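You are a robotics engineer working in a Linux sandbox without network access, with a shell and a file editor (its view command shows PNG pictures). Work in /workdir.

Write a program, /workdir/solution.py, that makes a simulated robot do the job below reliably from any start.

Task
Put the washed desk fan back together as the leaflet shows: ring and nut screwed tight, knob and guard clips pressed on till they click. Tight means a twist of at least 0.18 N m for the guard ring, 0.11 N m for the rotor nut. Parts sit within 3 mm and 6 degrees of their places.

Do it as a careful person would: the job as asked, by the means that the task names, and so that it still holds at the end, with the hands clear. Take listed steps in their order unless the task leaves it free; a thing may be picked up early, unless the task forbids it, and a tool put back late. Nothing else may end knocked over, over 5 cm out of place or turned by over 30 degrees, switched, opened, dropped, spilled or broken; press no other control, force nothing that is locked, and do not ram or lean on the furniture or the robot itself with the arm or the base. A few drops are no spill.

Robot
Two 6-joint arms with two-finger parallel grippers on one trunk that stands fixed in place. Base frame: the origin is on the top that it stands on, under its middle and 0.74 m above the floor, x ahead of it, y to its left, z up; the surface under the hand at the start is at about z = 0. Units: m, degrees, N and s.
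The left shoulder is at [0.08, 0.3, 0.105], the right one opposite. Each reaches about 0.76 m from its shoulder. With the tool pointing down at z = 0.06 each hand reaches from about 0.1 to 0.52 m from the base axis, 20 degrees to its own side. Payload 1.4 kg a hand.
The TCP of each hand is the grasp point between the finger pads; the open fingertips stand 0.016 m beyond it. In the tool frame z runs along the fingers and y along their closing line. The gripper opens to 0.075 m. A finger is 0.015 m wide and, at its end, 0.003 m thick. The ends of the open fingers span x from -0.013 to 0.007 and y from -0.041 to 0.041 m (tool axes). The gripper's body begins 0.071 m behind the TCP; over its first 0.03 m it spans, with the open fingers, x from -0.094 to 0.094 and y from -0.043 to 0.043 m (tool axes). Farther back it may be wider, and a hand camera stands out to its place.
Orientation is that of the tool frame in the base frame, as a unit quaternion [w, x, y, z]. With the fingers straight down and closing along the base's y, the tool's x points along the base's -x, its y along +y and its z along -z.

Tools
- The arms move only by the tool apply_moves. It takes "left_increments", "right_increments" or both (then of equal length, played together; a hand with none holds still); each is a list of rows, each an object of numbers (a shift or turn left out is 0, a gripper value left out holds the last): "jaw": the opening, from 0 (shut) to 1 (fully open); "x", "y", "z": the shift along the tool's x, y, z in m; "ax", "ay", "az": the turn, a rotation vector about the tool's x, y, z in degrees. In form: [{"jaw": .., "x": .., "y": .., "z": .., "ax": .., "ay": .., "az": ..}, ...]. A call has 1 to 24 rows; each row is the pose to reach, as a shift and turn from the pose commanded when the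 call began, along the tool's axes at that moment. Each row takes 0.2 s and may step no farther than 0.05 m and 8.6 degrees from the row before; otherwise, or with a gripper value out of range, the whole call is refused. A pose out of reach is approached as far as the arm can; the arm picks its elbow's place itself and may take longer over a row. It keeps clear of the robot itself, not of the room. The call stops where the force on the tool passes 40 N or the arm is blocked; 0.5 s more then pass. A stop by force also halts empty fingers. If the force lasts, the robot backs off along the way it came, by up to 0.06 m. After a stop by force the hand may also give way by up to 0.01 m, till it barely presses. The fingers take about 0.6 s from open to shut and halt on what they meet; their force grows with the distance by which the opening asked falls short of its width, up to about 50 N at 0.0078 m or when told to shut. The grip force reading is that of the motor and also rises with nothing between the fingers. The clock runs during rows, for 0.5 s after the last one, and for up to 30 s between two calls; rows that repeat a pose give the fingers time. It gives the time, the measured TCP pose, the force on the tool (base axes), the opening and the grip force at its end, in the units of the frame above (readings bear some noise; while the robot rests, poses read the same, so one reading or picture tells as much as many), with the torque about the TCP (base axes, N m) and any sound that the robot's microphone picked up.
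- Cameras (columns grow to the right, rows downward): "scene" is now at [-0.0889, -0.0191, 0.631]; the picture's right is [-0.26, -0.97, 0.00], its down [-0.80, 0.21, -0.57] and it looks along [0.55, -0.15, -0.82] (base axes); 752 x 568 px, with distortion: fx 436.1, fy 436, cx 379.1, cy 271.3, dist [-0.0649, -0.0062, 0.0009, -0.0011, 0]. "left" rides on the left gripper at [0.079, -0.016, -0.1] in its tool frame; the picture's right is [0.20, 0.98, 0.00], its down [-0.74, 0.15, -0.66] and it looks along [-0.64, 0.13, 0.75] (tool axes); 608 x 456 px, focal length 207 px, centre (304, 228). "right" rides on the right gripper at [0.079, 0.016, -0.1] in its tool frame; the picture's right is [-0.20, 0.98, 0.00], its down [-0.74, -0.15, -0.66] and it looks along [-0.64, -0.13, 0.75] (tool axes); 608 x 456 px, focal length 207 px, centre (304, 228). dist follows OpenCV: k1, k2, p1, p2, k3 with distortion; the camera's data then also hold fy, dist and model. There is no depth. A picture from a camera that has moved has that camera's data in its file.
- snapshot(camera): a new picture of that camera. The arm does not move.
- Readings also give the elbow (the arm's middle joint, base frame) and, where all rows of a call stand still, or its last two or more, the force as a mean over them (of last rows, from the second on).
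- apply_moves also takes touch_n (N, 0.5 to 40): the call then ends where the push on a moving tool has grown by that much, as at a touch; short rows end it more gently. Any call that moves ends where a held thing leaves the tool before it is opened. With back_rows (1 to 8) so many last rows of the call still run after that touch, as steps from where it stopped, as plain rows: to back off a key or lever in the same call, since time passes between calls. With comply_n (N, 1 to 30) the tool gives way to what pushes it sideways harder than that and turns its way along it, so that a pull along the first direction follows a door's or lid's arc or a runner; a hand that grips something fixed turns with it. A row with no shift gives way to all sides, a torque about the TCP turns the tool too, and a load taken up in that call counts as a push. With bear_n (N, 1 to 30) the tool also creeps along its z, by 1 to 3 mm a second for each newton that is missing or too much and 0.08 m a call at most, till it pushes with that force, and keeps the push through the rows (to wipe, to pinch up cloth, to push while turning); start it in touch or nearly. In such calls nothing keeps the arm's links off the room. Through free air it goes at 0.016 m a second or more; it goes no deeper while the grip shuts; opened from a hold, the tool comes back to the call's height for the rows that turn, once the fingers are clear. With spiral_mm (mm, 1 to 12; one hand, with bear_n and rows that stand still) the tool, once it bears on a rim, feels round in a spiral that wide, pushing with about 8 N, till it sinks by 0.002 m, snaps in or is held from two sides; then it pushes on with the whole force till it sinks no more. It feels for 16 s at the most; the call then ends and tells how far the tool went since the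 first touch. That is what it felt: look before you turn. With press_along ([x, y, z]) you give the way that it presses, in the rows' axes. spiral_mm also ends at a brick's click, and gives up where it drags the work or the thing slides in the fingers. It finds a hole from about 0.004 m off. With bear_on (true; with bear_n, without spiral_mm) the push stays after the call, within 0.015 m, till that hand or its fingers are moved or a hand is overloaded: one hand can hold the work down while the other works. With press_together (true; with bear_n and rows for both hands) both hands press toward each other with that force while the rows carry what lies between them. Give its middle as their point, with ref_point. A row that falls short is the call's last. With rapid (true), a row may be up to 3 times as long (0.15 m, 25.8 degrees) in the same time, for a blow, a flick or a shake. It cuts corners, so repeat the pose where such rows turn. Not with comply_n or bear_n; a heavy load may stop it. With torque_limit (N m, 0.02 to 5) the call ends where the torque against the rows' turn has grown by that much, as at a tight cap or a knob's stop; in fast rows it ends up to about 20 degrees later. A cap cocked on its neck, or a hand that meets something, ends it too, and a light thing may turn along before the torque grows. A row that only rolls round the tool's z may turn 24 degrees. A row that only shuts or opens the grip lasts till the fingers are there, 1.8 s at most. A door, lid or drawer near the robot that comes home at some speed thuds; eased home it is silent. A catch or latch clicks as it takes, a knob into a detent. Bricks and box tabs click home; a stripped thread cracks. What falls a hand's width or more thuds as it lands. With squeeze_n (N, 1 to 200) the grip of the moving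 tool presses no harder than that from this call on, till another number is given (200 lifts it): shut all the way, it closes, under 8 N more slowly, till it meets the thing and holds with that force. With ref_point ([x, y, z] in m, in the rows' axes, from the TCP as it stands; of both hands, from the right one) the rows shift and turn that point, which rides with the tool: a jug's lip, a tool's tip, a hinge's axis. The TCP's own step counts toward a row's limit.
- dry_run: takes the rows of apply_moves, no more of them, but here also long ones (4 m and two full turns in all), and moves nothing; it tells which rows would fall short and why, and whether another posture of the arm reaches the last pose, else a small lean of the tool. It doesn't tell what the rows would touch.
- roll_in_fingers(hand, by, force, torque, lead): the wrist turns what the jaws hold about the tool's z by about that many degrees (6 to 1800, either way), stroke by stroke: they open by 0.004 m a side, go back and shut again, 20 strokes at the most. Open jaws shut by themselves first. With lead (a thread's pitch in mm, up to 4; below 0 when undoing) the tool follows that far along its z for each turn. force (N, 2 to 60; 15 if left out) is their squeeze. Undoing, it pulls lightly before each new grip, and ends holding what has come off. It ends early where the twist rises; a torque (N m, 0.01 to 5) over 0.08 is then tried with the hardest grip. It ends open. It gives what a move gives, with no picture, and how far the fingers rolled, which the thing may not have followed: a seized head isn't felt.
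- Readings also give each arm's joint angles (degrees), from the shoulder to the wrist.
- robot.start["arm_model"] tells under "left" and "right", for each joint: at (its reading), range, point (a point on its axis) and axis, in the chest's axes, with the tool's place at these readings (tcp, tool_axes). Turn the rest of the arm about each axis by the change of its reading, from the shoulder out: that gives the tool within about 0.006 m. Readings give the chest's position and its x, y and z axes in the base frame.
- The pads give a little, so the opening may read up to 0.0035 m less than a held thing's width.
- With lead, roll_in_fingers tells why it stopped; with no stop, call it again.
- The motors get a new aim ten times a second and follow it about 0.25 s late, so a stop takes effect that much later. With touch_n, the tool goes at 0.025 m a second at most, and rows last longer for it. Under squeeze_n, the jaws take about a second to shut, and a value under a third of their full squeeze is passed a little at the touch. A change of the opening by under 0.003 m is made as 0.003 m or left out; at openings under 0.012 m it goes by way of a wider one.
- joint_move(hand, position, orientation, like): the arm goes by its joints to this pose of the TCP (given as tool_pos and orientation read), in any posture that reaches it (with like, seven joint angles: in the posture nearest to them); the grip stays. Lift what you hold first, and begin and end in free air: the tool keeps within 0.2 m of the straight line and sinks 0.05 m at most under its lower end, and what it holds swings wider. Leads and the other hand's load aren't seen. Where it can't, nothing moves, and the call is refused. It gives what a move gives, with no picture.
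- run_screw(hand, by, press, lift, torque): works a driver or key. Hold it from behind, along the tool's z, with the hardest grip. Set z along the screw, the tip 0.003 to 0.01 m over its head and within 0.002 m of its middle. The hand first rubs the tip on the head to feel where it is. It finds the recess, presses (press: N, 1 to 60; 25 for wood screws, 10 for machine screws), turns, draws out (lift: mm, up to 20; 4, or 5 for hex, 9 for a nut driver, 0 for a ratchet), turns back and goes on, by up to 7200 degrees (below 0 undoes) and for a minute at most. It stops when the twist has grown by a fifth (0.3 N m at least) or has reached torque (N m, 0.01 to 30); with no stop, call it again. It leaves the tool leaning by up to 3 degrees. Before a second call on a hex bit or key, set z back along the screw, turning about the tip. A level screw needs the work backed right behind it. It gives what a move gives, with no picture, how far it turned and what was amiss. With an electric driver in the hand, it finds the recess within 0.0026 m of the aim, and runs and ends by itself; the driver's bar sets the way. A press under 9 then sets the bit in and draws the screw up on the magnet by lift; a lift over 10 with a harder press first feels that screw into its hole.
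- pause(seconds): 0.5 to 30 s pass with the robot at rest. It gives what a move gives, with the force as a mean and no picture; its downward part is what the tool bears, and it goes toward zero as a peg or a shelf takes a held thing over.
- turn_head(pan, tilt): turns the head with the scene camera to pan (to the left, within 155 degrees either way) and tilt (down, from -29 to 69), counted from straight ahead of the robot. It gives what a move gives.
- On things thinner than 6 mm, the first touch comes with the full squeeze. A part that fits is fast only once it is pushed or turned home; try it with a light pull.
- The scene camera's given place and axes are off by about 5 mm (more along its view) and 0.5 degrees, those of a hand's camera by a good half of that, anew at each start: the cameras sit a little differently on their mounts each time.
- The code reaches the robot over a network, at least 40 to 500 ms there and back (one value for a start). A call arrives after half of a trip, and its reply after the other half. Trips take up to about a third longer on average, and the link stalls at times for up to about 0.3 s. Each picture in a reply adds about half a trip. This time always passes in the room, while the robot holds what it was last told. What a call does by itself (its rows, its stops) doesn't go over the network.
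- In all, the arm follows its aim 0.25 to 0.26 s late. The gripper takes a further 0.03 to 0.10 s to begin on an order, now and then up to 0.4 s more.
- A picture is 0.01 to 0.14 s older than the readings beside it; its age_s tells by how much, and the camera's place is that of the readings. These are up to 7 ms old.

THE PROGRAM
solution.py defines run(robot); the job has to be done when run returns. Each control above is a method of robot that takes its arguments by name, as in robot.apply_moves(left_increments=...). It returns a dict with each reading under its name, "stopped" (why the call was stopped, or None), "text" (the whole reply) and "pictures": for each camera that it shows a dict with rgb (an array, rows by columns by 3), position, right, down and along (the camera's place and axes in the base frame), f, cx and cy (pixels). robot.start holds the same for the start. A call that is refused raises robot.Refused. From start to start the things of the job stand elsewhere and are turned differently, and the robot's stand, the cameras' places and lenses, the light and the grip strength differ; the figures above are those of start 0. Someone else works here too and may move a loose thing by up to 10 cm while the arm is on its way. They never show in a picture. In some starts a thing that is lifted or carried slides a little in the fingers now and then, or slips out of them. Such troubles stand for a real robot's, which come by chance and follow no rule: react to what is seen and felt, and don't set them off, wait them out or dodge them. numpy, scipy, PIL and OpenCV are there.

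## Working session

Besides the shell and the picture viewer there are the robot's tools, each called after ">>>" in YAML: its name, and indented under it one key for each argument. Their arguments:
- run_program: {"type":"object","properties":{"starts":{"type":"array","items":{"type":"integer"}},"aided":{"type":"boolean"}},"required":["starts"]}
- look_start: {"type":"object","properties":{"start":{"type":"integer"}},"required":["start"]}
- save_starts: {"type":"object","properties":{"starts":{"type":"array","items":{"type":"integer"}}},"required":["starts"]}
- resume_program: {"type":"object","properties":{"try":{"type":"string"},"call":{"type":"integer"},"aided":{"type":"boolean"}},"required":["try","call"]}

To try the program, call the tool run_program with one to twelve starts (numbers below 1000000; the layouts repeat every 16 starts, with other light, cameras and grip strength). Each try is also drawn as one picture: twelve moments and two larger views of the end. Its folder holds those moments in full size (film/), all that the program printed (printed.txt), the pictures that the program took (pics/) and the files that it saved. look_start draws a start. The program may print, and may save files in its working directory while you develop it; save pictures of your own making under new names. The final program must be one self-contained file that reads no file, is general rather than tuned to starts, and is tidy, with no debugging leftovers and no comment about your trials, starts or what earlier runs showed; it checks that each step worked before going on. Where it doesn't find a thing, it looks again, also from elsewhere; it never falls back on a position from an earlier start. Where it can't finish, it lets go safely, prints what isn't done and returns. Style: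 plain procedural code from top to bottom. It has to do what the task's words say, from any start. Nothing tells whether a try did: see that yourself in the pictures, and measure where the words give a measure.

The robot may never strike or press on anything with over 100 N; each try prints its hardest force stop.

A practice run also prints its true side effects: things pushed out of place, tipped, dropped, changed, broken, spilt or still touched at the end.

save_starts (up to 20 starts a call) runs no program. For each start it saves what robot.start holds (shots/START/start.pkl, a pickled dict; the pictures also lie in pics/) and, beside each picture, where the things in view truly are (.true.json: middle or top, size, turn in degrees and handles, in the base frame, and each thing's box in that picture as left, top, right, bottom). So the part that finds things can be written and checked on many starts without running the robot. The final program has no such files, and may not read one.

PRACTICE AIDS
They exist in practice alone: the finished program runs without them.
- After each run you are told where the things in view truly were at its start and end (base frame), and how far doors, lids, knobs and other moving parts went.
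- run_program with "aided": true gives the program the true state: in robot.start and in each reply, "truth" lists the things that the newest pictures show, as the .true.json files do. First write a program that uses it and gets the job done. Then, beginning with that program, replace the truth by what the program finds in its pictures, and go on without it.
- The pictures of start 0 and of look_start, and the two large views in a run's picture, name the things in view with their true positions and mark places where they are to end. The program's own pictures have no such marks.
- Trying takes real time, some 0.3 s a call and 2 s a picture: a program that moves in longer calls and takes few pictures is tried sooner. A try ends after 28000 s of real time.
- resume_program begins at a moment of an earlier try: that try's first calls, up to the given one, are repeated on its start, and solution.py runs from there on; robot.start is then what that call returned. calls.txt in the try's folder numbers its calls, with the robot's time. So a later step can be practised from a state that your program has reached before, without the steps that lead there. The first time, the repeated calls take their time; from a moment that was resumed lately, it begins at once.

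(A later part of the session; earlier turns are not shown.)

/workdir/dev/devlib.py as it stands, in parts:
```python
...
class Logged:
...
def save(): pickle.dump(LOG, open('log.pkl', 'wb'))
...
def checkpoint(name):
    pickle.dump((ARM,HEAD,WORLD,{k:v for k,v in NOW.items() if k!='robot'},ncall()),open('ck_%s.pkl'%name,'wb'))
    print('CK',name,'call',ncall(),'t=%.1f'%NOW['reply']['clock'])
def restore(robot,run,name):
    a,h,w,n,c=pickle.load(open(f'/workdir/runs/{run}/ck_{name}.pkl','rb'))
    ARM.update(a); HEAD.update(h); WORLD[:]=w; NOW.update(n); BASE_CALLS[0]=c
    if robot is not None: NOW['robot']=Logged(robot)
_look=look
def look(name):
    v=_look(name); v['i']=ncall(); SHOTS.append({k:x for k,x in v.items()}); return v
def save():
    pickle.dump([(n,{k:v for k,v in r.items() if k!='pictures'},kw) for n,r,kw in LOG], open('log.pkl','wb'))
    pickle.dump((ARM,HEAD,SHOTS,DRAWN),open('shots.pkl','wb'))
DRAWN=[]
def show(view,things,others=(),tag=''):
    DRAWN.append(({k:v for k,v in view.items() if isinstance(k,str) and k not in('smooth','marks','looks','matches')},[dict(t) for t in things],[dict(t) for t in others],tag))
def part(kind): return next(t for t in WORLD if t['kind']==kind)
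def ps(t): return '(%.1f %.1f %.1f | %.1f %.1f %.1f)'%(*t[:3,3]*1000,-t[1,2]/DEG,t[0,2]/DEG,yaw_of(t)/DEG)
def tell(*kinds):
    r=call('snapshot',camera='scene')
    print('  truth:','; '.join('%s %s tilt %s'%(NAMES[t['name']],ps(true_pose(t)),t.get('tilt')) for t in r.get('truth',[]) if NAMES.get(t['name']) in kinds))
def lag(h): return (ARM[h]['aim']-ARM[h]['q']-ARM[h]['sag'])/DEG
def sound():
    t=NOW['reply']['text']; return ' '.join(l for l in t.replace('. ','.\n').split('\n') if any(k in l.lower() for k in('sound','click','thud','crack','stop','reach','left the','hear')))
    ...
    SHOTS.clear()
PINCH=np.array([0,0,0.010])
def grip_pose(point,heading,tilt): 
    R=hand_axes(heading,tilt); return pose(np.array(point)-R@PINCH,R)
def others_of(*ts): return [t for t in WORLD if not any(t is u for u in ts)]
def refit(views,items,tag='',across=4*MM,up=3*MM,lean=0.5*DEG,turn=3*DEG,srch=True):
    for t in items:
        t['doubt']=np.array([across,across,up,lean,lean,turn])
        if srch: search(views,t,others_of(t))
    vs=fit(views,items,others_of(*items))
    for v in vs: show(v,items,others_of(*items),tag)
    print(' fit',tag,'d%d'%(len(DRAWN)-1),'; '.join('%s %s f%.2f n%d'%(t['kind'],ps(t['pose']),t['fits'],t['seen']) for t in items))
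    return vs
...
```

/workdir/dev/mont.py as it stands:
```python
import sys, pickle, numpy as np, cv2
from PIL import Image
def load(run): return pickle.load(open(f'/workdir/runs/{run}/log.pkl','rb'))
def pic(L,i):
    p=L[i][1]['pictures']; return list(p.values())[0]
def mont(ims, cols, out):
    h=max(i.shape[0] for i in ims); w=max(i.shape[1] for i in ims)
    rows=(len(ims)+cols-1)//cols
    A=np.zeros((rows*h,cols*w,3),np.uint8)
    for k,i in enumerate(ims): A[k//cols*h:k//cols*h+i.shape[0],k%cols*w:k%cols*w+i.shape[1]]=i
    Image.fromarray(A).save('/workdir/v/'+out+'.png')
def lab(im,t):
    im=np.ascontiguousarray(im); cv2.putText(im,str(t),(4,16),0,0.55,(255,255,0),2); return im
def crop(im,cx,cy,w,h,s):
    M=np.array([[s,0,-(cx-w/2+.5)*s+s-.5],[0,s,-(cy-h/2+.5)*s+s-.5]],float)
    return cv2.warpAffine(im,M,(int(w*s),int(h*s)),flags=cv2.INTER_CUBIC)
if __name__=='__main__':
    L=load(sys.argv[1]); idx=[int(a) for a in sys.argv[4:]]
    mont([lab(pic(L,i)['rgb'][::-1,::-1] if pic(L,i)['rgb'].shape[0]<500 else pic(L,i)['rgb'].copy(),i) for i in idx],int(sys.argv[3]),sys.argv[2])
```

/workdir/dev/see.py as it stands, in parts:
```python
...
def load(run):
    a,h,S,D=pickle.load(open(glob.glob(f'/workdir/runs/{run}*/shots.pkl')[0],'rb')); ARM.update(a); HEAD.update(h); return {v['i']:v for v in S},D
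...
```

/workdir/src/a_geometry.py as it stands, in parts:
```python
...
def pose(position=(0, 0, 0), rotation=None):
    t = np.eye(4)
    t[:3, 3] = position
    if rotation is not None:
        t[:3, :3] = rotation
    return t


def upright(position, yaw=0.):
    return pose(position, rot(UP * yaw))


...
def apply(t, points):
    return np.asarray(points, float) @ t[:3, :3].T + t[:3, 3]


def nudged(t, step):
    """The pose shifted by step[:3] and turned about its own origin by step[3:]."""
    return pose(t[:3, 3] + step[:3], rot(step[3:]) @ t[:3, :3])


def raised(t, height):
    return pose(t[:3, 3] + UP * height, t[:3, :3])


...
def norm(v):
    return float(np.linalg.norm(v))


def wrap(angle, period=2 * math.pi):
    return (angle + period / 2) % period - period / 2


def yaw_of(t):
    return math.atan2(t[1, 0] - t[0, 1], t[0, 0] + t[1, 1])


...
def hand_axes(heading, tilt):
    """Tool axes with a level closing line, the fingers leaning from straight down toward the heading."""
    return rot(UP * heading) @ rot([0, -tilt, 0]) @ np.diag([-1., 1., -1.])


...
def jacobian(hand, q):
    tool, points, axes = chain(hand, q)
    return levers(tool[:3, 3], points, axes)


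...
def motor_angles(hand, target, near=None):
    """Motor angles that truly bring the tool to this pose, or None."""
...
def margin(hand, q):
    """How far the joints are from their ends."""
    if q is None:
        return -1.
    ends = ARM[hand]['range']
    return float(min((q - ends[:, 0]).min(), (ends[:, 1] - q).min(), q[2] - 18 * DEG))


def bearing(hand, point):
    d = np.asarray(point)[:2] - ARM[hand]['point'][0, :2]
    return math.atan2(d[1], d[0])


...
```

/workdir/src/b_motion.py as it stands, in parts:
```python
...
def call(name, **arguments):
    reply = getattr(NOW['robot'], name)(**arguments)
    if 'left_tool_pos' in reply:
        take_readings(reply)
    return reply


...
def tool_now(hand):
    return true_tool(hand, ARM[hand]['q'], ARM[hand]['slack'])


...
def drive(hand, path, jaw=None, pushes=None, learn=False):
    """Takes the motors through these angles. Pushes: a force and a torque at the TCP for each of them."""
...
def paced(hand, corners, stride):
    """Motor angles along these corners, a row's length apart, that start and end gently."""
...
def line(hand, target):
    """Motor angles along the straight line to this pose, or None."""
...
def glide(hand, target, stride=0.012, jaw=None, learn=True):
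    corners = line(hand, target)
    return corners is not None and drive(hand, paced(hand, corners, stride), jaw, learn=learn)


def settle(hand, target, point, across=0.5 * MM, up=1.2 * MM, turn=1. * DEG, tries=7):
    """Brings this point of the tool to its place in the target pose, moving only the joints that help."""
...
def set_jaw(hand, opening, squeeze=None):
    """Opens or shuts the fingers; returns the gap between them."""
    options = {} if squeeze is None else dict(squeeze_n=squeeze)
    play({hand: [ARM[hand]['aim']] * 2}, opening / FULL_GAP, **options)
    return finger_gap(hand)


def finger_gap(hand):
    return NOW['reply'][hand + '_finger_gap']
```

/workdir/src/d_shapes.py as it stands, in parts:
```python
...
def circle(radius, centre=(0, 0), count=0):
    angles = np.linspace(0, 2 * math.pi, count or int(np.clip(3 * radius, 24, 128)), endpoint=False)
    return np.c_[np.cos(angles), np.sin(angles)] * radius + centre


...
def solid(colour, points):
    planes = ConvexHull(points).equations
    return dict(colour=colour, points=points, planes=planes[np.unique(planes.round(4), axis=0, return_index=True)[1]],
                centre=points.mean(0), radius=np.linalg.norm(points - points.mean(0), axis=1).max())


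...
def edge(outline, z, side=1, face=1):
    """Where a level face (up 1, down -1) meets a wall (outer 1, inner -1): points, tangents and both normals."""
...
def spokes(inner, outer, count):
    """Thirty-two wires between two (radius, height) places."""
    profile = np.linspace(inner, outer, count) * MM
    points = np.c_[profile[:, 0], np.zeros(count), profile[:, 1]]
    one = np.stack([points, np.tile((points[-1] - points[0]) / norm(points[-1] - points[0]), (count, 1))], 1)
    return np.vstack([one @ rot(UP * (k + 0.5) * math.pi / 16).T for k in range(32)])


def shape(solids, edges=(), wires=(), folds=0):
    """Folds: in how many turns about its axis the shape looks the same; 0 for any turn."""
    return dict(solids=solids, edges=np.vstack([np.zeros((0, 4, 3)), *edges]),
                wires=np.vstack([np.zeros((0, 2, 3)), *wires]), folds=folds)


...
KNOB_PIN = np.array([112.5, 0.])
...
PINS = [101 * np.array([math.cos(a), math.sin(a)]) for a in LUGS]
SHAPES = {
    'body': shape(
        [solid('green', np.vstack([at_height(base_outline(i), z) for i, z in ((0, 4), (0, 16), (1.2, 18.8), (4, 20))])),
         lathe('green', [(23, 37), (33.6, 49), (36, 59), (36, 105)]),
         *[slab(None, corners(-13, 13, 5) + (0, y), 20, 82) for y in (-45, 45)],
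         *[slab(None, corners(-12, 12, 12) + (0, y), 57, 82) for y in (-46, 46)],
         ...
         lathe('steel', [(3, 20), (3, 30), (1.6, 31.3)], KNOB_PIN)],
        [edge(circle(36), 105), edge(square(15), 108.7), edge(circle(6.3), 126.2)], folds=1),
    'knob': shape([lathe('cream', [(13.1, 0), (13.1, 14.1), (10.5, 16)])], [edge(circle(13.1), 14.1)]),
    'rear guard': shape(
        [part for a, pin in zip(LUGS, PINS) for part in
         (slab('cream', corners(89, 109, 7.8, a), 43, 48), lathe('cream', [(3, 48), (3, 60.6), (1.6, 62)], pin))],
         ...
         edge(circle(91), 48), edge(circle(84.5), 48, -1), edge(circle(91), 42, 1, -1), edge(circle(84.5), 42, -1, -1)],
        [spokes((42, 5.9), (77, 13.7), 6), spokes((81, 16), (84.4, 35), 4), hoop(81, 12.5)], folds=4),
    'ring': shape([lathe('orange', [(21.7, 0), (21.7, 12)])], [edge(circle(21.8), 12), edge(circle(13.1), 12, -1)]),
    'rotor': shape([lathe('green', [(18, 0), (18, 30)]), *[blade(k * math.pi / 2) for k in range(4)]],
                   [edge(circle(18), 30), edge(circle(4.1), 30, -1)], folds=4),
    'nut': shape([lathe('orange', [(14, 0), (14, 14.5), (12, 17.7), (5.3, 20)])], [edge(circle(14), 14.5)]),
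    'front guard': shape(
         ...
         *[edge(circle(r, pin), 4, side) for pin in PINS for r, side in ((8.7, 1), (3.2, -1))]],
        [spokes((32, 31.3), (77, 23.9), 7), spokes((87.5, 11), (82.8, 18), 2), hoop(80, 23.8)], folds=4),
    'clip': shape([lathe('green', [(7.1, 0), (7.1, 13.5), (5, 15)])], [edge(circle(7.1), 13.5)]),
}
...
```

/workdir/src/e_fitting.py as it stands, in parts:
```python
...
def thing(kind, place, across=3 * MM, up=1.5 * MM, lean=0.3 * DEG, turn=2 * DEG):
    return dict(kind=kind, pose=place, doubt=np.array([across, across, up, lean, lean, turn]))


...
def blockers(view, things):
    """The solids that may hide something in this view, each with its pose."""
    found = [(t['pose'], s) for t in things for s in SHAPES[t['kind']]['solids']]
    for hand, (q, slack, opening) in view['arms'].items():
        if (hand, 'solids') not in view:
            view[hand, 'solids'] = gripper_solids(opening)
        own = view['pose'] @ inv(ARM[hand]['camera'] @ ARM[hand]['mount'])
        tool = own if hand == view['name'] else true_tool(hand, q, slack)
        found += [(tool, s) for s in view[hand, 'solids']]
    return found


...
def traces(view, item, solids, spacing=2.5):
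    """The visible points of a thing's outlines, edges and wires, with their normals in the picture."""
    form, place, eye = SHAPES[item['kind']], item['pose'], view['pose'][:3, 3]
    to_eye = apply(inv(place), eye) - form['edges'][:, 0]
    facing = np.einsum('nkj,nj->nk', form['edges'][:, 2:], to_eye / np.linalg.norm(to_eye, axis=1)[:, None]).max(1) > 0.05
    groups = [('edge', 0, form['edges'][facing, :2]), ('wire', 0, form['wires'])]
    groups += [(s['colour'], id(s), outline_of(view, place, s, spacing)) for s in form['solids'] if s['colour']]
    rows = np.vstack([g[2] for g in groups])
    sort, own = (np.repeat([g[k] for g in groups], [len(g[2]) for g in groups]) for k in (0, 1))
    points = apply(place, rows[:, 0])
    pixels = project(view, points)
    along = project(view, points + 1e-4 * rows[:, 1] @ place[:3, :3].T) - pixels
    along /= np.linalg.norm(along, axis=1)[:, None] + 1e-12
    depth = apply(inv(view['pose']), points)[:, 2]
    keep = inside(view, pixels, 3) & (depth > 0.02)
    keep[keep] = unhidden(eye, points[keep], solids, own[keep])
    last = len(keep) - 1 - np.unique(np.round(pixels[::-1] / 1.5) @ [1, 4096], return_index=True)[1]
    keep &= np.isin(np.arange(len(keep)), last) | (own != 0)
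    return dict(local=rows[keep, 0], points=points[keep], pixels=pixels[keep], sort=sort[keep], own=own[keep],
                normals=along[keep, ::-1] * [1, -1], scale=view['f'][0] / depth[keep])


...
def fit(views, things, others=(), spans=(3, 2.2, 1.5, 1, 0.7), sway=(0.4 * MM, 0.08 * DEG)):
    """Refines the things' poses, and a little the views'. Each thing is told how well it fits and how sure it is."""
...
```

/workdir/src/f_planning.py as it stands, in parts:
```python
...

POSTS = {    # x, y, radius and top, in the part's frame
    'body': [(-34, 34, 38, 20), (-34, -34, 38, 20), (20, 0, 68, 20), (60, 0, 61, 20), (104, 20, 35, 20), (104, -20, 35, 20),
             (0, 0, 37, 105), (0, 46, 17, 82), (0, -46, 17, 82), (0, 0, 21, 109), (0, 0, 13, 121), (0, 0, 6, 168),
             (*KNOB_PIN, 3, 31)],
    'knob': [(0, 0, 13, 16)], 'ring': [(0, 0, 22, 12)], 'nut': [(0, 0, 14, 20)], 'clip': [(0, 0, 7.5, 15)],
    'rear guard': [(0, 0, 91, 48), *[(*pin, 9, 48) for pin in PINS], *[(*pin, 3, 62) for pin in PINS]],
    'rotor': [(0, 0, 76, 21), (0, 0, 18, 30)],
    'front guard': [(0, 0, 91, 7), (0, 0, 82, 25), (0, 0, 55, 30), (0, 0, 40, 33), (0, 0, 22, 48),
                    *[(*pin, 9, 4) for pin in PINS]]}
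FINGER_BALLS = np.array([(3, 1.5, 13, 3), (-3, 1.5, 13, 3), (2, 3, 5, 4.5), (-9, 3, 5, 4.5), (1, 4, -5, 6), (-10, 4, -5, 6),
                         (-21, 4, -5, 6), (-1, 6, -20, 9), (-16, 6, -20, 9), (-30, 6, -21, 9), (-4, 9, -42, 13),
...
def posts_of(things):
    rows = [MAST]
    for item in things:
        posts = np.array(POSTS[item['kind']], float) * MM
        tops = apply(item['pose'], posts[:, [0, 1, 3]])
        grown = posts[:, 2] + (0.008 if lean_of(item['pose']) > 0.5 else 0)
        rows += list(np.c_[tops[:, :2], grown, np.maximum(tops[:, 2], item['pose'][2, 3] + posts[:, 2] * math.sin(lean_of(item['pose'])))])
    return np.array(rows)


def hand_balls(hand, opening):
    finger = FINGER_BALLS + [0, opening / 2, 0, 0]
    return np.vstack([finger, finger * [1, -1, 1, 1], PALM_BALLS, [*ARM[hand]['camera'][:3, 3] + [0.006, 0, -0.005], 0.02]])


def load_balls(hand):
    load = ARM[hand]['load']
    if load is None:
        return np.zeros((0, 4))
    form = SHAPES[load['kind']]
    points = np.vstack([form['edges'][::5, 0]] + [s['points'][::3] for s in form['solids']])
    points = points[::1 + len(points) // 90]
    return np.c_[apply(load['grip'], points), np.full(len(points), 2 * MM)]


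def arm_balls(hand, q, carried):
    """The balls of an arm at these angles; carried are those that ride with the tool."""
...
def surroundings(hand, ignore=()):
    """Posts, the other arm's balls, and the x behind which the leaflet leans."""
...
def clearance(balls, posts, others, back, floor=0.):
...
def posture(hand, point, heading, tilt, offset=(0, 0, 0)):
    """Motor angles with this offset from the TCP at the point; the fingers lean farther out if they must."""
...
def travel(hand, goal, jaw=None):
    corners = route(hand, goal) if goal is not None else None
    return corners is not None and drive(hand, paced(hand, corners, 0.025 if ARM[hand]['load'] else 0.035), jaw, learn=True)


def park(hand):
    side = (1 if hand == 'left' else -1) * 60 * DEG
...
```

```bash
cd /workdir; python - <<'E'
import sys; sys.path.insert(0,'dev')
from see import *
load('012')
h='right'
print(ARM[h]['q']/DEG, ARM[h]['aim']/DEG, ARM[h]['sag']/DEG, ARM[h]['drag']/DEG, ARM[h]['offset']/DEG)
J=jacobian(h,ARM[h]['q']); print(J, np.linalg.svd(J)[1])
L=pickle.load(open('runs/012_start3/log.pkl','rb'))
for n,r,kw in L[-10:]:
    if 'right_ft_force' in r: print(r['right_joint angles'], r['right_ft_force'], r['right_wrist_torque'])
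E
python dev/see.py 012 3 450 d0 d1 52 61
```

```text
[31.01 40.12 45.5  77.18 87.38 -5.72] [30.98 38.35 41.24 76.91 87.1  -5.58] [ 0.   -0.28 -0.01 -0.07 -0.11  0.08] [0.15 0.59 0.33 0.25 0.25 0.32] [ 0.88  0.17 -0.31 -2.15  2.85  5.09]
[[-0.24  0.03 -0.14 -0.21  0.09 -0.03]
 [ 0.39  0.02 -0.08 -0.12 -0.14  0.04]
 [ 0.   -0.44 -0.27 -0.03 -0.    0.  ]
 [ 0.   -0.52 -0.52 -0.52 -0.82  0.23]
 [ 0.    0.86  0.86  0.86 -0.49  0.19]
 [ 1.    0.   -0.   -0.   -0.3  -0.95]] [1.8  1.45 1.01 0.35 0.31 0.06]
[31.0, 38.1, 0.0, 53.0, 70.8, 87.4, -5.7] [1.4, 1.6, -0.5] [-0.19, 0.06, 0.0]
[30.9, 38.1, 0.0, 52.9, 70.9, 87.4, -5.7] [-4.4, -3.0, -5.3] [0.05, -0.03, 0.05]
[31.0, 39.2, 0.0, 50.9, 72.9, 87.4, -5.7] [-0.3, -0.4, -4.3] [0.06, 0.01, 0.03]
[31.0, 39.5, 0.0, 49.7, 74.3, 87.4, -5.7] [-4.6, -2.3, -12.1] [0.05, -0.1, 0.02]
[31.0, 40.0, 0.0, 47.5, 75.0, 87.3, -5.7] [2.9, 2.5, -6.6] [-0.01, -0.04, 0.01]
[31.0, 40.1, 0.0, 46.2, 76.5, 87.4, -5.7] [-0.7, -1.4, -10.5] [0.04, -0.06, 0.03]
[31.0, 40.1, 0.0, 45.5, 77.2, 87.4, -5.7] [-2.6, -0.3, -10.9] [0.01, -0.04, 0.0]Traceback (most recent call last):
  File "/workdir/dev/see.py", line 28, in <module>
    k,*c=a.split(','); v=S[int(k)]; im=v['rgb'] if v['name']=='scene' else v['rgb'][::-1,::-1]
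                         ~^^^^^^^^
KeyError: 52
```

```bash
cd /workdir; cat > solution.py <<'E'
import sys
sys.path.insert(0, '/workdir/dev')
from devlib import *
def run(robot):
    restore(robot, '012_start3', 'held')
    h = 'right'; b = part('body')
    print('lag', lag(h))
    T = tool_now(h); b['grip'] = inv(T) @ b['pose']; ARM[h]['load'] = b
    F = np.array([0, 0, 8, 0, 0, 0])
    def rep(tag): print(tag, gap(T, tool_now(h))[:3] * 1e3, 'q', ARM[h]['q'][1:4] / DEG, 'lag', lag(h)[1:4], 'exp', (jacobian(h, ARM[h]['q']).T @ F / STIFF / DEG)[1:4], NOW['reply'][h + '_ft_force'], sound())
    for z in (0.01, 0.02, 0.02, 0.028, 0.02, 0.014):
        P = paced(h, line(h, raised(T, z)), 0.005); drive(h, P, pushes=[F] * len(P)); rep(z)
    call('pause', seconds=3); rep('pause')
    for k in (1, 2, 3, 4):
        p = T[:3, 3] + [-0.05 * k, 0.005 * k, 0.015]
        P = paced(h, line(h, pose(p, T[:3, :3])), 0.012); drive(h, P, pushes=[F] * len(P)); rep(k)
    look(h); tell('body')
    p[2] -= 0.016
    P = paced(h, line(h, pose(p, T[:3, :3])), 0.005); drive(h, P, pushes=[F * (1 - k / (len(P) - 1)) for k in range(len(P))]); rep('down')
    set_jaw(h, 0.05); ARM[h]['load'] = None; rep('open')
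    glide(h, raised(tool_now(h), 0.07)); rep('up')
    look(h); tell('body')
    save()
E
```

```text
(no output)
```

>>> resume_program:
  try: "012_start3"
  call: 54
  aided: true

```text
start 3: the program ran to its end; ended at 117 s after 18 calls; force stops 0; side effects: none; picture: runs/013_start3/film.png
truly, at the start (base frame, m): desk fan body middle [0.422, -0.052, 0.084], turned -90.0 degrees; rear guard middle [0.376, 0.378, 0.036], turned -179.0 degrees; fan rotor middle [0.304, -0.279, 0.02], turned -55.0 degrees; front guard middle [0.447, -0.432, 0.029], turned -90.0 degrees; speed knob middle [0.245, 0.217, 0.013], turned -8.0 degrees; guard ring middle [0.475, 0.165, 0.011], turned -90.0 degrees; rotor nut middle [0.407, 0.185, 0.015], turned -52.0 degrees; guard clip middle [0.202, 0.264, 0.007], turned 85.0 degrees; guard clip middle [0.329, 0.165, 0.013], turned 155.0 degrees; guard clip middle [0.464, -0.311, 0.013], turned 121.0 degrees; guard clip middle [0.327, -0.431, 0.013], turned -129.0 degrees; left fan tray middle [0.385, 0.275, 0.006], turned -90.0 degrees; right fan tray middle [0.385, -0.365, 0.006], turned -90.0 degrees; daisy t-shirt middle [0.332, 0.587, 0.044], its own corners (two of the hem, then the upper outer ends) [[0.34, 0.493, 0.003], [0.314, 0.597, 0.002], [0.461, 0.506, 0.012], [0.273, 0.518, 0.001]], the middle of its top edge [0.364, 0.697, 0.005], 12% lying open; desk fan leaflet middle [0.647, -0.045, 0.133], turned -90.0 degrees
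truly, at the end (base frame, m): desk fan body middle [0.222, -0.034, 0.084], turned -90.0 degrees; rear guard middle [0.376, 0.378, 0.036], turned -179.0 degrees; fan rotor middle [0.304, -0.279, 0.02], turned -55.0 degrees; front guard middle [0.447, -0.432, 0.029], turned -90.0 degrees; speed knob middle [0.245, 0.217, 0.013], turned -8.0 degrees; guard ring middle [0.475, 0.165, 0.011], turned -90.0 degrees; rotor nut middle [0.407, 0.185, 0.015], turned -52.0 degrees; guard clip middle [0.202, 0.264, 0.007], turned 85.0 degrees; guard clip middle [0.329, 0.165, 0.013], turned 155.0 degrees; guard clip middle [0.464, -0.311, 0.013], turned 121.0 degrees; guard clip middle [0.327, -0.431, 0.013], turned -129.0 degrees; daisy t-shirt middle [0.332, 0.587, 0.044], its own corners (two of the hem, then the upper outer ends) [[0.34, 0.493, 0.003], [0.314, 0.597, 0.002], [0.461, 0.506, 0.012], [0.273, 0.518, 0.001]], the middle of its top edge [0.364, 0.697, 0.005], 12% lying open; left fan tray middle [0.385, 0.275, 0.006], turned -90.0 degrees; desk fan leaflet middle [0.647, -0.045, 0.133], turned -90.0 degrees; right fan tray middle [0.385, -0.365, 0.006], turned -90.0 degrees
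lag [ 0.01 -0.74  0.67 -0.45 -0.23  0.02]
0.01 [-1.   -1.03  9.34] q [38.58 50.   73.53] lag [-1.61 -2.6  -1.07] exp [-2.52 -1.58 -1.47] [-5.8, -3.5, -12.1] 
0.02 [-0.54 -0.84 18.63] q [40.28 44.86 77.27] lag [-2.2  -1.71 -1.66] exp [-2.52 -1.55 -1.41] [-4.6, -3.5, -12.3] 
0.02 [-0.28 -0.61 17.22] q [39.97 45.76 76.47] lag [-3.06 -1.95 -1.35] exp [-2.53 -1.56 -1.46] [4.5, 3.0, -5.9] 
0.028 [ 0.39  0.03 26.34] q [41.83 40.32 80.2 ] lag [-2.57 -1.11 -1.79] exp [-2.53 -1.52 -1.43] [-7.6, -4.6, -12.6] 
0.02 [ 0.12 -0.52 15.93] q [40.97 44.25 77.55] lag [-4.07 -0.43 -2.44] exp [-2.53 -1.54 -1.34] [6.6, 3.4, -6.4] 
0.014 [-0.22 -0.1   9.53] q [40.27 46.97 75.58] lag [-4.07 -0.54 -2.4 ] exp [-2.53 -1.55 -1.33] [5.1, 3.8, -6.8] 
pause [-0.35 -0.07  9.7 ] q [40.23 47.   75.58] lag [-4.03 -0.57 -2.39] exp [-2.53 -1.55 -1.34] [5.3, 2.5, -6.9] 
1 [-49.03   3.23   9.42] q [28.09 66.68 68.  ] lag [-3.48 -1.56 -1.58] exp [-2.31 -1.59 -1.34] [5.7, 2.6, -6.9] 
2 [-99.84   8.29  11.97] q [19.23 78.79 65.18] lag [-3.35 -0.95 -2.27] exp [-2.09 -1.59 -1.25] [3.7, 2.3, -8.9] 
3 [-149.31   13.65   11.43] q [11.88 88.41 63.24] lag [-3.12 -1.21 -1.84] exp [-1.91 -1.59 -1.21] [3.3, 3.0, -7.4] 
4 [-199.88   20.91   13.28] q [ 5.93 94.97 63.09] lag [-2.93 -0.92 -1.7 ] exp [-1.75 -1.59 -1.17] [2.9, 3.4, -6.7] 
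  truth: body (257.0 -30.0 4.0 | -0.0 0.0 -180.0) tilt 2
down [-200.     17.26    2.66] q [ 4.58 98.98 59.69] lag [ 0.11  0.36 -0.68] exp [-1.73 -1.61 -1.31] [2.3, 3.0, 2.4] 
open [-200.15   17.22    2.54] q [ 4.62 98.95 59.76] lag [ 0.07  0.39 -0.75] exp [-1.73 -1.61 -1.3 ] [0.1, 0.6, 0.0] 
up [-200.04   17.95   72.75] q [ 6.72 80.5  75.97] lag [ 0.62 -0.35  0.35] exp [-1.73 -1.55 -1.33] [-1.8, -3.0, -2.7] 
  truth: body (256.0 -34.0 0.0 | -0.0 0.0 -180.0) tilt 0
```

```bash
cd /workdir; python - <<'E'
d=open('src/d_shapes.py').read()
d=d.replace('''def shape(solids, edges=(), wires=(), folds=0):
    """Folds: in how many turns about its axis the shape looks the same; 0 for any turn."""
    return dict(solids=solids, edges=np.vstack([np.zeros((0, 4, 3)), *edges]),
                wires=np.vstack([np.zeros((0, 2, 3)), *wires]), folds=folds)
''','''def shape(solids, edges, posts, wires=(), folds=0):
    """Posts: x, y, radius and top of what to keep clear of. Folds: in how many turns it looks the same; 0 for any."""
    return dict(solids=solids, edges=np.vstack(edges), posts=np.array(posts, float) * MM,
                wires=np.vstack([np.zeros((0, 2, 3)), *wires]), folds=folds)


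def joined(form, part, place):
    """A shape with another one added at this place."""
    moved = lambda rows: np.concatenate([apply(place, rows[:, :1]), rows[:, 1:] @ place[:3, :3].T], 1)
    tops = apply(place, part['posts'][:, [0, 1, 3]])
    return dict(solids=form['solids'] + [solid(s['colour'], apply(place, s['points'])) for s in part['solids']],
                edges=np.vstack([form['edges'], moved(part['edges'])]), wires=np.vstack([form['wires'], moved(part['wires'])]),
                posts=np.vstack([form['posts'], np.c_[tops[:, :2], part['posts'][:, 2], tops[:, 2]]]), folds=1)
''')
d=d.replace("edge(circle(6.3), 126.2)], folds=1),","""edge(circle(6.3), 126.2)],
        [(-34, 34, 38, 20), (-34, -34, 38, 20), (20, 0, 68, 20), (60, 0, 61, 20), (104, 20, 35, 20), (104, -20, 35, 20),
         (0, 0, 37, 105), (0, 46, 17, 82), (0, -46, 17, 82), (0, 0, 21, 109), (0, 0, 13, 121), (0, 0, 6, 168),
         (*KNOB_PIN, 3, 31)], folds=1),""")
d=d.replace("[edge(circle(13.1), 14.1)]),","[edge(circle(13.1), 14.1)], [(0, 0, 13, 16)]),")
d=d.replace("        [spokes((42, 5.9)","        [(0, 0, 91, 48), *[(*pin, 9, 48) for pin in PINS], *[(*pin, 3, 62) for pin in PINS]],\n        [spokes((42, 5.9)")
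d=d.replace("edge(circle(13.1), 12, -1)]),","edge(circle(13.1), 12, -1)],\n                  [(0, 0, 22, 12)]),")
d=d.replace("edge(circle(4.1), 30, -1)], folds=4),","edge(circle(4.1), 30, -1)], [(0, 0, 76, 21), (0, 0, 18, 30)], folds=4),")
d=d.replace("[edge(circle(14), 14.5)]),","[edge(circle(14), 14.5)],\n                 [(0, 0, 14, 20)]),")
d=d.replace("        [spokes((32, 31.3)","        [(0, 0, 91, 7), (0, 0, 82, 25), (0, 0, 55, 30), (0, 0, 40, 33), (0, 0, 22, 48), *[(*pin, 9, 4) for pin in PINS]],\n        [spokes((32, 31.3)")
d=d.replace("[edge(circle(7.1), 13.5)]),","[edge(circle(7.1), 13.5)], [(0, 0, 7.5, 15)]),")
open('src/d_shapes.py','w').write(d)
e=open('src/e_fitting.py').read()
e=e.replace("dict(kind=kind, pose=place,","dict(kind=kind, shape=SHAPES[kind], pose=place,").replace("SHAPES[t['kind']]['solids']","t['shape']['solids']").replace("SHAPES[item['kind']], item['pose']","item['shape'], item['pose']")
open('src/e_fitting.py','w').write(e)
f=open('src/f_planning.py').read()
f=f[:f.index('POSTS = {')]+f[f.index('FINGER_BALLS ='):]
f=f.replace("np.array(POSTS[item['kind']], float) * MM","item['shape']['posts']").replace("SHAPES[load['kind']]","load['shape']")
open('src/f_planning.py','w').write(f)
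v=open('dev/devlib.py').read()
v=v.replace("    if robot is not None: NOW['robot']=Logged(robot)","    for t in WORLD: t.setdefault('shape',SHAPES[t['kind']])\n    if robot is not None: NOW['robot']=Logged(robot)")
v=v.replace('''PINCH=np.array([0,0,0.010])
def grip_pose(point,heading,tilt): 
    R=hand_axes(heading,tilt); return pose(np.array(point)-R@PINCH,R)
def others_of(*ts): return [t for t in WORLD if not any(t is u for u in ts)]
''','')
v=v.replace("def part(kind): return next(t for t in WORLD if t['kind']==kind)\n","")
open('dev/devlib.py','w').write(v)
E
cat > src/g_handling.py <<'E'


# ---------------------------------------------------------------- handling

PINCH = np.array([0, 0, 0.010])    # the middle of the fingertips' pads, in the tool frame
GRIPS = {    # how far from the axis the part is taken, how low the fingertips go, its width there, the opening for it
    'body': (0, 110, 26, 50), 'knob': (0, 3.5, 26, 42), 'rear guard': (87.7, 35, 6.5, 24), 'ring': (0, 2.5, 43.4, 60),
    'rotor': (0, 21.5, 36, 52), 'nut': (0, 3.5, 28, 44), 'front guard': (0, 35.5, 44, 62), 'clip': (0, 3, 14.2, 28)}


def part(kind):
    return next((t for t in WORLD if t['kind'] == kind), None)


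def others_of(*things):
    return [t for t in WORLD if not any(t is u for u in things)]


def other_hand(hand):
    return HANDS[hand == 'left']


def grip_on(kind, heading, tilt):
    """The tool's pose in the part's frame. An off-centre grip closes along the radius."""
    radius, lowest = np.array(GRIPS[kind][:2]) * MM
    axes = hand_axes(heading, tilt)
    height = lowest + 6 * MM * (math.cos(tilt) + abs(math.sin(tilt)))
    return pose(radius * axes[:, 1] + UP * height - axes @ PINCH, axes)


def ease(hand, tool, lift, room, balls, floor=-1.):
    """How easily the hand works at this pose and above it; below zero, not at all."""
    low = motor_angles(hand, tool)
    if margin(hand, low) < 2 * DEG:
        return -1.
    high = motor_angles(hand, raised(tool, lift), low)
    if margin(hand, high) < 2 * DEG:
        return -1.
    free = min(clearance(arm_balls(hand, q, balls), *room, floor=floor) for q in (low, high))
    return min(free / 0.012, margin(hand, low) / (10 * DEG), margin(hand, high) / (6 * DEG), 1.)


def watch_point(hand, point, away_from=None):
    """Brings this hand's camera to see the point, across the line of sight from away_from."""
    room, balls, choices = surroundings(hand), hand_balls(hand, finger_gap(hand)), []
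    for turn in (-50, -25, 0, 25, 50):
        for tilt in (20, 40, 60):
            for distance in (0.06, 0.09, 0.13):
                axes = hand_axes(bearing(hand, point) + turn * DEG, tilt * DEG)
                tool = pose(point - axes @ [0.02, 0, distance], axes)
                q = motor_angles(hand, tool)
                if margin(hand, q) > 3 * DEG and clearance(arm_balls(hand, q, balls), *room, floor=0.011) > 0.022:
                    sight = point - apply(tool, ARM[hand]['camera'][:3, 3])
                    across = 1. if away_from is None else abs(np.cross(sight, point - away_from)[2]) / norm(
                        sight[:2]) / norm((point - away_from)[:2])
                    choices.append((-across + 4 * distance + 0.5 * abs(sight[2] / norm(sight) + 0.35), len(choices), q))
    return any(travel(hand, q) for _, _, q in sorted(choices)[:4])


def pushing(hand, force, point, twist=0.):
    """The force and torque at the TCP for a downward push at this point of the room."""
    return np.concatenate([-force * UP, np.cross(point - tool_now(hand)[:3, 3], -force * UP) + twist * UP])
E
cat > dev/exp.py <<'E'
from devlib import *
def examine(h, item, hd=None, tag='look', **kw):
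    top = apply(item['pose'], [0, 0, item['shape']['posts'][:, 3].max() * 0.7]); big = item['shape']['posts'][:, 2].max() > 0.05
    hd = bearing(h, top) if hd is None else hd; V = []
    for yaw in (-0.7 * np.sign(wrap(hd - bearing(h, top)) + 1e-3), 0.):
        if travel(h, posture(h, top, hd + yaw, 0.25, (0.025, 0, 0.12) if big else (0.005, 0, 0.085))): V.append(look(h))
    return refit(V, [item], tag, **kw)
def choose(h, item, seats, lift, tilts=range(0, 40, 4), want=10):
    kind = item['kind']; balls = hand_balls(h, GRIPS[kind][3] * MM); room = surroundings(h, [item]); room2 = surroundings(h, [item, part('body')] if kind in ('ring', 'rotor', 'nut', 'body') else [item]); best = []
    folds = item['shape']['folds']
    for tilt in tilts:
        for hd in range(0, 360, 10):
            if kind == 'rear guard' and abs(wrap(hd, 90)) > 20: continue
            G = grip_on(kind, hd * DEG, tilt * DEG); T = item['pose'] @ G
            rel = wrap(hd * DEG + yaw_of(item['pose']) - bearing(h, T[:3, 3]))
            if abs(rel) > 100 * DEG: continue
            e1 = ease(h, T, 0.04, room, balls)
            if e1 <= 0: continue
            for seat in seats:
                if folds: turns = [k * 2 * math.pi / folds for k in range(folds)]
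                else: turns = [bearing(h, seat[:3, 3]) - yaw_of(seat) - hd * DEG + a * DEG for a in (0, -25, 25, -50, 50, -75, 75)]
                for a in turns:
                    S = seat @ upright((0, 0, 0), a); T2 = S @ G; rel2 = wrap(hd * DEG + yaw_of(S) - bearing(h, T2[:3, 3]))
                    if abs(rel2) > 100 * DEG: continue
                    e2 = ease(h, T2, lift, room2, balls)
                    best.append((min(e1, e2) + 0.1 * (e1 + e2) - 0.05 * abs(rel) - 0.05 * abs(rel2) - 0.004 * abs(tilt - want), len(best), hd, tilt, G, S, rel, rel2, e1, e2))
                    if e2 >= 1 and not folds: break
    b = max(best); print(' choose', kind, 'score %.2f tilt %d rel %.0f %.0f ease %.2f %.2f' % (b[0], b[3], b[6] / DEG, b[7] / DEG, b[8], b[9]))
    return b[4], b[5]
def heading_of(T): return math.atan2(-T[0, 1], T[1, 1])
def take(h, item, G, squeeze=None):
    set_jaw(h, GRIPS[item['kind']][3] * MM)
    T = item['pose'] @ G
    ok = travel(h, motor_angles(h, raised(T, 0.035 if item['kind'] != 'body' else 0.05)))
    before = yaw_of(item['pose'])
    refit([look(h)], [item], 'above', across=2 * MM, up=0.5 * MM, srch=False)
    T = item['pose'] @ G
    ok = ok, glide(h, raised(T, 0.003)), settle(h, T, PINCH, across=0.8 * MM, up=0.8 * MM)
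    g = set_jaw(h, 0, squeeze); T = tool_now(h)
    item['grip'] = inv(T) @ item['pose']; ARM[h]['load'] = item
    print(' take', ok, 'gap %.1f' % (g * 1e3), NOW['reply'][h + '_grip_force'], 'grip err', gap(inv(G), item['grip'])[:3] * 1e3)
def carried(h):
    item = ARM[h]['load']; item['pose'] = tool_now(h) @ item['grip']; return item
def measure(h, tag, obs=True, across=2 * MM):
    item = carried(h); b = part('body'); V = [look(h)] + ([look(other_hand(h))] if obs else [])
    item['doubt'] = np.array([across, across, across, 2 * DEG, 2 * DEG, 2 * DEG]); b['doubt'] = np.array([2 * MM, 2 * MM, 0.3 * MM, 0.1 * DEG, 0.1 * DEG, 1 * DEG])
    vs = fit(V, [item, b], others_of(item, b), sway=(1.2 * MM, 0.3 * DEG))
    for v in vs: show(v, [item, b], others_of(item, b), tag)
    old = item['grip']; item['grip'] = ARM[h]['camera'] @ ARM[h]['mount'] @ inv(vs[0]['pose']) @ item['pose']
    print(' meas', tag, 'd%d' % (len(DRAWN) - 1), 'rel', ps(inv(b['pose']) @ item['pose']), 'f %.2f %.2f n %d' % (item['fits'], b['fits'], item['seen']), 'dgrip', gap(old, item['grip'])[:3] * 1e3, 'sway', [np.round(gap(a['pose'], c['pose'])[:3] * 1e3, 1) for a, c in zip(V, vs)])
    return inv(b['pose']) @ item['pose']
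def goal_for(h, rel, want):
    """tool pose that takes the held part from rel to want (both in the body's frame)"""
    item = ARM[h]['load']; b = part('body')['pose']; T = tool_now(h); P = T @ item['grip']
    step = gap(b @ rel, b @ want)
    if not item['shape']['folds']: step[3:] = np.cross((b @ rel)[:3, 2], UP)
    return nudged(P, step) @ inv(item['grip'])
def press(h, f, n=4, f0=0):
    item = carried(h); q = ARM[h]['q']; P = item['pose'][:3, 3]
    ok = drive(h, [q] * (n + 1), pushes=[pushing(h, f0 + (f - f0) * min(1, (k + 1) / n), P) for k in range(n + 1)])
    return ok
def pos(h): return carried(h)['pose'][:3, 3] * 1e3
def attach(item, rel):
    b = part('body'); b['shape'] = joined(b['shape'], item['shape'], rel); WORLD[:] = others_of(item); NOW.setdefault('seated', []).append((item['kind'], rel))
E
cat > solution.py <<'E'
import sys
sys.path.insert(0, '/workdir/dev')
from exp import *
def run(robot):
    restore(robot, '011_start3', 'cal')
    h = 'right'; b = part('body')
    examine(h, b)
    z0 = b['pose'][2, 3]
    for hh in HANDS: ARM[hh]['shift'][2] -= z0
    b['pose'] = upright([*b['pose'][:2, 3], 0], yaw_of(b['pose']))
    G, S = choose(h, b, [upright((0.25, -0.01, 0), math.pi)], 0.02, want=16)
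    take(h, b, G)
    F = np.array([0, 0, 8, 0, 0, 0]); T = tool_now(h)
    for goal in (raised(T, 0.02), raised(S @ G, 0.02)):
        P = paced(h, line(h, goal), 0.012); drive(h, P, pushes=[F] * len(P))
    P = paced(h, line(h, raised(S @ G, -0.002)), 0.005); drive(h, P, pushes=[F * (1 - k / (len(P) - 1)) for k in range(len(P))])
    carried(h); set_jaw(h, 0.05); ARM[h]['load'] = None; glide(h, raised(tool_now(h), 0.065))
    b['pose'] = upright([*b['pose'][:2, 3], 0], yaw_of(b['pose']))
    examine(h, b); tell('body'); park(h)
    checkpoint('moved')
    h = 'left'; k = part('knob'); examine(h, k)
    want = upright([*KNOB_PIN * MM, 0.020])
    G, S = choose(h, k, [b['pose'] @ want], 0.04)
    take(h, k, G); glide(h, raised(tool_now(h), 0.04))
    print(travel(h, motor_angles(h, raised(S @ inv(k['grip']), 0.03))), glide(h, raised(S @ inv(k['grip']), 0.016)))
    print(watch_point('right', S[:3, 3] + UP * 0.015, apply(tool_now(h), ARM[h]['camera'][:3, 3])))
    for i in range(2):
        rel = measure(h, 'hover'); settle(h, goal_for(h, rel, raised(want, 0.014)), k['grip'][:3, 3])
    measure(h, 'own', False); measure(h, 'hover')
    checkpoint('knob_hover')
    print(pos(h))
    for f in (2, 4, 7, 10, 15, 20, 25, 30):
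        press(h, f); print(f, pos(h), NOW['reply'][h + '_ft_force'], sound())
    measure(h, 'pressed'); press(h, 0, f0=30)
    set_jaw(h, 0.042); ARM[h]['load'] = None; glide(h, raised(tool_now(h), 0.05))
    refit([look(h), look('right')], [k, b], 'after', srch=False); tell('knob', 'body')
    checkpoint('knob_on')
    save()
E
```

```text
(no output)
```

>>> resume_program:
  try: "011_start3"
  call: 42
  aided: true

```text
start 3: the program ran to its end; ended at 180 s after 76 calls; force stops 0; side effects: none; picture: runs/014_start3/film.png
truly, at the start (base frame, m): desk fan body middle [0.422, -0.052, 0.084], turned -90.0 degrees; rear guard middle [0.376, 0.378, 0.036], turned -179.0 degrees; fan rotor middle [0.304, -0.279, 0.02], turned -55.0 degrees; front guard middle [0.447, -0.432, 0.029], turned -90.0 degrees; speed knob middle [0.245, 0.217, 0.013], turned -8.0 degrees; guard ring middle [0.475, 0.165, 0.011], turned -90.0 degrees; rotor nut middle [0.407, 0.185, 0.015], turned -52.0 degrees; guard clip middle [0.202, 0.264, 0.007], turned 85.0 degrees; guard clip middle [0.329, 0.165, 0.013], turned 155.0 degrees; guard clip middle [0.464, -0.311, 0.013], turned 121.0 degrees; guard clip middle [0.327, -0.431, 0.013], turned -129.0 degrees; left fan tray middle [0.385, 0.275, 0.006], turned -90.0 degrees; right fan tray middle [0.385, -0.365, 0.006], turned -90.0 degrees; daisy t-shirt middle [0.332, 0.587, 0.044], its own corners (two of the hem, then the upper outer ends) [[0.34, 0.493, 0.003], [0.314, 0.597, 0.002], [0.461, 0.506, 0.012], [0.273, 0.518, 0.001]], the middle of its top edge [0.364, 0.697, 0.005], 12% lying open; desk fan leaflet middle [0.647, -0.045, 0.133], turned -90.0 degrees
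truly, at the end (base frame, m): desk fan body middle [0.217, -0.016, 0.084], turned -86.0 degrees; fan rotor middle [0.304, -0.279, 0.02], turned -55.0 degrees; front guard middle [0.447, -0.432, 0.029], turned -90.0 degrees; speed knob middle [0.14, -0.021, 0.03], turned -57.0 degrees; guard ring middle [0.475, 0.165, 0.011], turned -90.0 degrees; guard clip middle [0.202, 0.264, 0.007], turned 85.0 degrees; guard clip middle [0.464, -0.311, 0.013], turned 121.0 degrees; guard clip middle [0.327, -0.431, 0.013], turned -129.0 degrees; right fan tray middle [0.385, -0.365, 0.006], turned -90.0 degrees; left fan tray middle [0.385, 0.275, 0.006], turned -90.0 degrees
 fit look d1 body (455.7 -50.5 -5.2 | 0.1 0.7 -179.4) f0.92 n732
 choose body score 1.15 tilt 24 rel 19 -7 ease 1.00 1.00
 fit above d2 body (455.4 -50.2 -0.3 | 0.1 0.6 -179.7) f0.87 n426
 take (True, True, True) gap 24.8 56.8 grip err [-0.2   0.92 -0.74]
 fit look d4 body (250.9 -13.1 1.8 | 0.0 0.9 -176.1) f0.85 n777
  truth: body (250.9 -13.6 0.0 | -0.0 0.0 -176.0) tilt 0
CK moved call 64 t=109.2
 fit look d6 knob (240.6 219.1 10.4 | -0.3 0.5 -8.1) f0.96 n133
 choose knob score 0.44 tilt 12 rel -4 -0 ease 1.00 0.32
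 fit above d7 knob (240.5 219.4 10.5 | -0.4 0.4 -8.3) f0.93 n75
 take (True, True, True) gap 24.8 56.5 grip err [-0.68  2.46  0.37]
True True
False
 meas hover d9 rel (117.0 3.8 32.9 | -0.3 -0.1 120.0) f 0.85 0.63 n 48 dgrip [ 0.12 -2.77  0.74] sway [array([ 0.2,  0. , -1.8]), array([0., 0., 0.])]
 meas hover d11 rel (112.2 -0.4 34.4 | -1.7 0.9 120.0) f 0.78 0.70 n 50 dgrip [ 0.05 -0.12  0.09] sway [array([ 0.1,  0.1, -1.8]), array([0., 0., 0.])]
 meas own d12 rel (112.6 -0.8 34.7 | -1.4 0.8 120.1) f 0.82 0.67 n 47 dgrip [ 0.22 -0.1  -0.5 ] sway [array([-0.1,  0. , -1.7])]
 meas hover d14 rel (112.6 -0.6 34.6 | -1.6 0.8 120.1) f 0.83 0.70 n 48 dgrip [-0.04 -0.07  0.1 ] sway [array([-0.1,  0.1, -1.5]), array([0., 0., 0.])]
CK knob_hover call 102 t=159.9
[139.86 -18.74  40.23]
2 [139.01 -17.69  39.31] [0.2, 1.3, 0.4] 
4 [137.36 -17.07  36.56] [-0.1, -0.6, 1.2] 
7 [136.85 -17.12  29.34] [0.3, -0.8, 2.3] 
10 [136.52 -17.22  28.32] [1.4, 0.1, 9.0] 
15 [136.51 -16.59  27.34] [-0.1, -0.9, 14.6] 
20 [136.16 -16.73  25.85] [0.2, 1.1, 17.3] heard: snap
25 [135.39 -14.54  24.16] [-0.3, 0.0, 23.4] 
30 [133.71 -13.77  20.5 ] [1.1, -2.1, 28.0] 
 meas pressed d16 rel (115.8 -4.4 16.2 | -3.4 -0.1 119.8) f 0.70 0.43 n 33 dgrip [ 0.54 -0.16 -0.66] sway [array([ 0.9, -0.3, -0.5]), array([0., 0., 0.])]
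 fit after d18 knob (136.2 -14.7 20.2 | 3.9 1.0 -56.8) f0.53 n49; body (249.5 -12.6 3.3 | -0.3 0.8 -176.1) f0.68 n531
  truth: body (250.9 -13.6 0.0 | -0.0 0.0 -176.0) tilt 0; knob (140.0 -21.0 22.0 | -0.0 0.0 -57.0) tilt 0
CK knob_on call 118 t=179.1
```

```bash
cd /workdir; python dev/see.py 014 4 380 d1 d5 d6 d7 d8 r10 d15 d17
```

```text
(no output)
```

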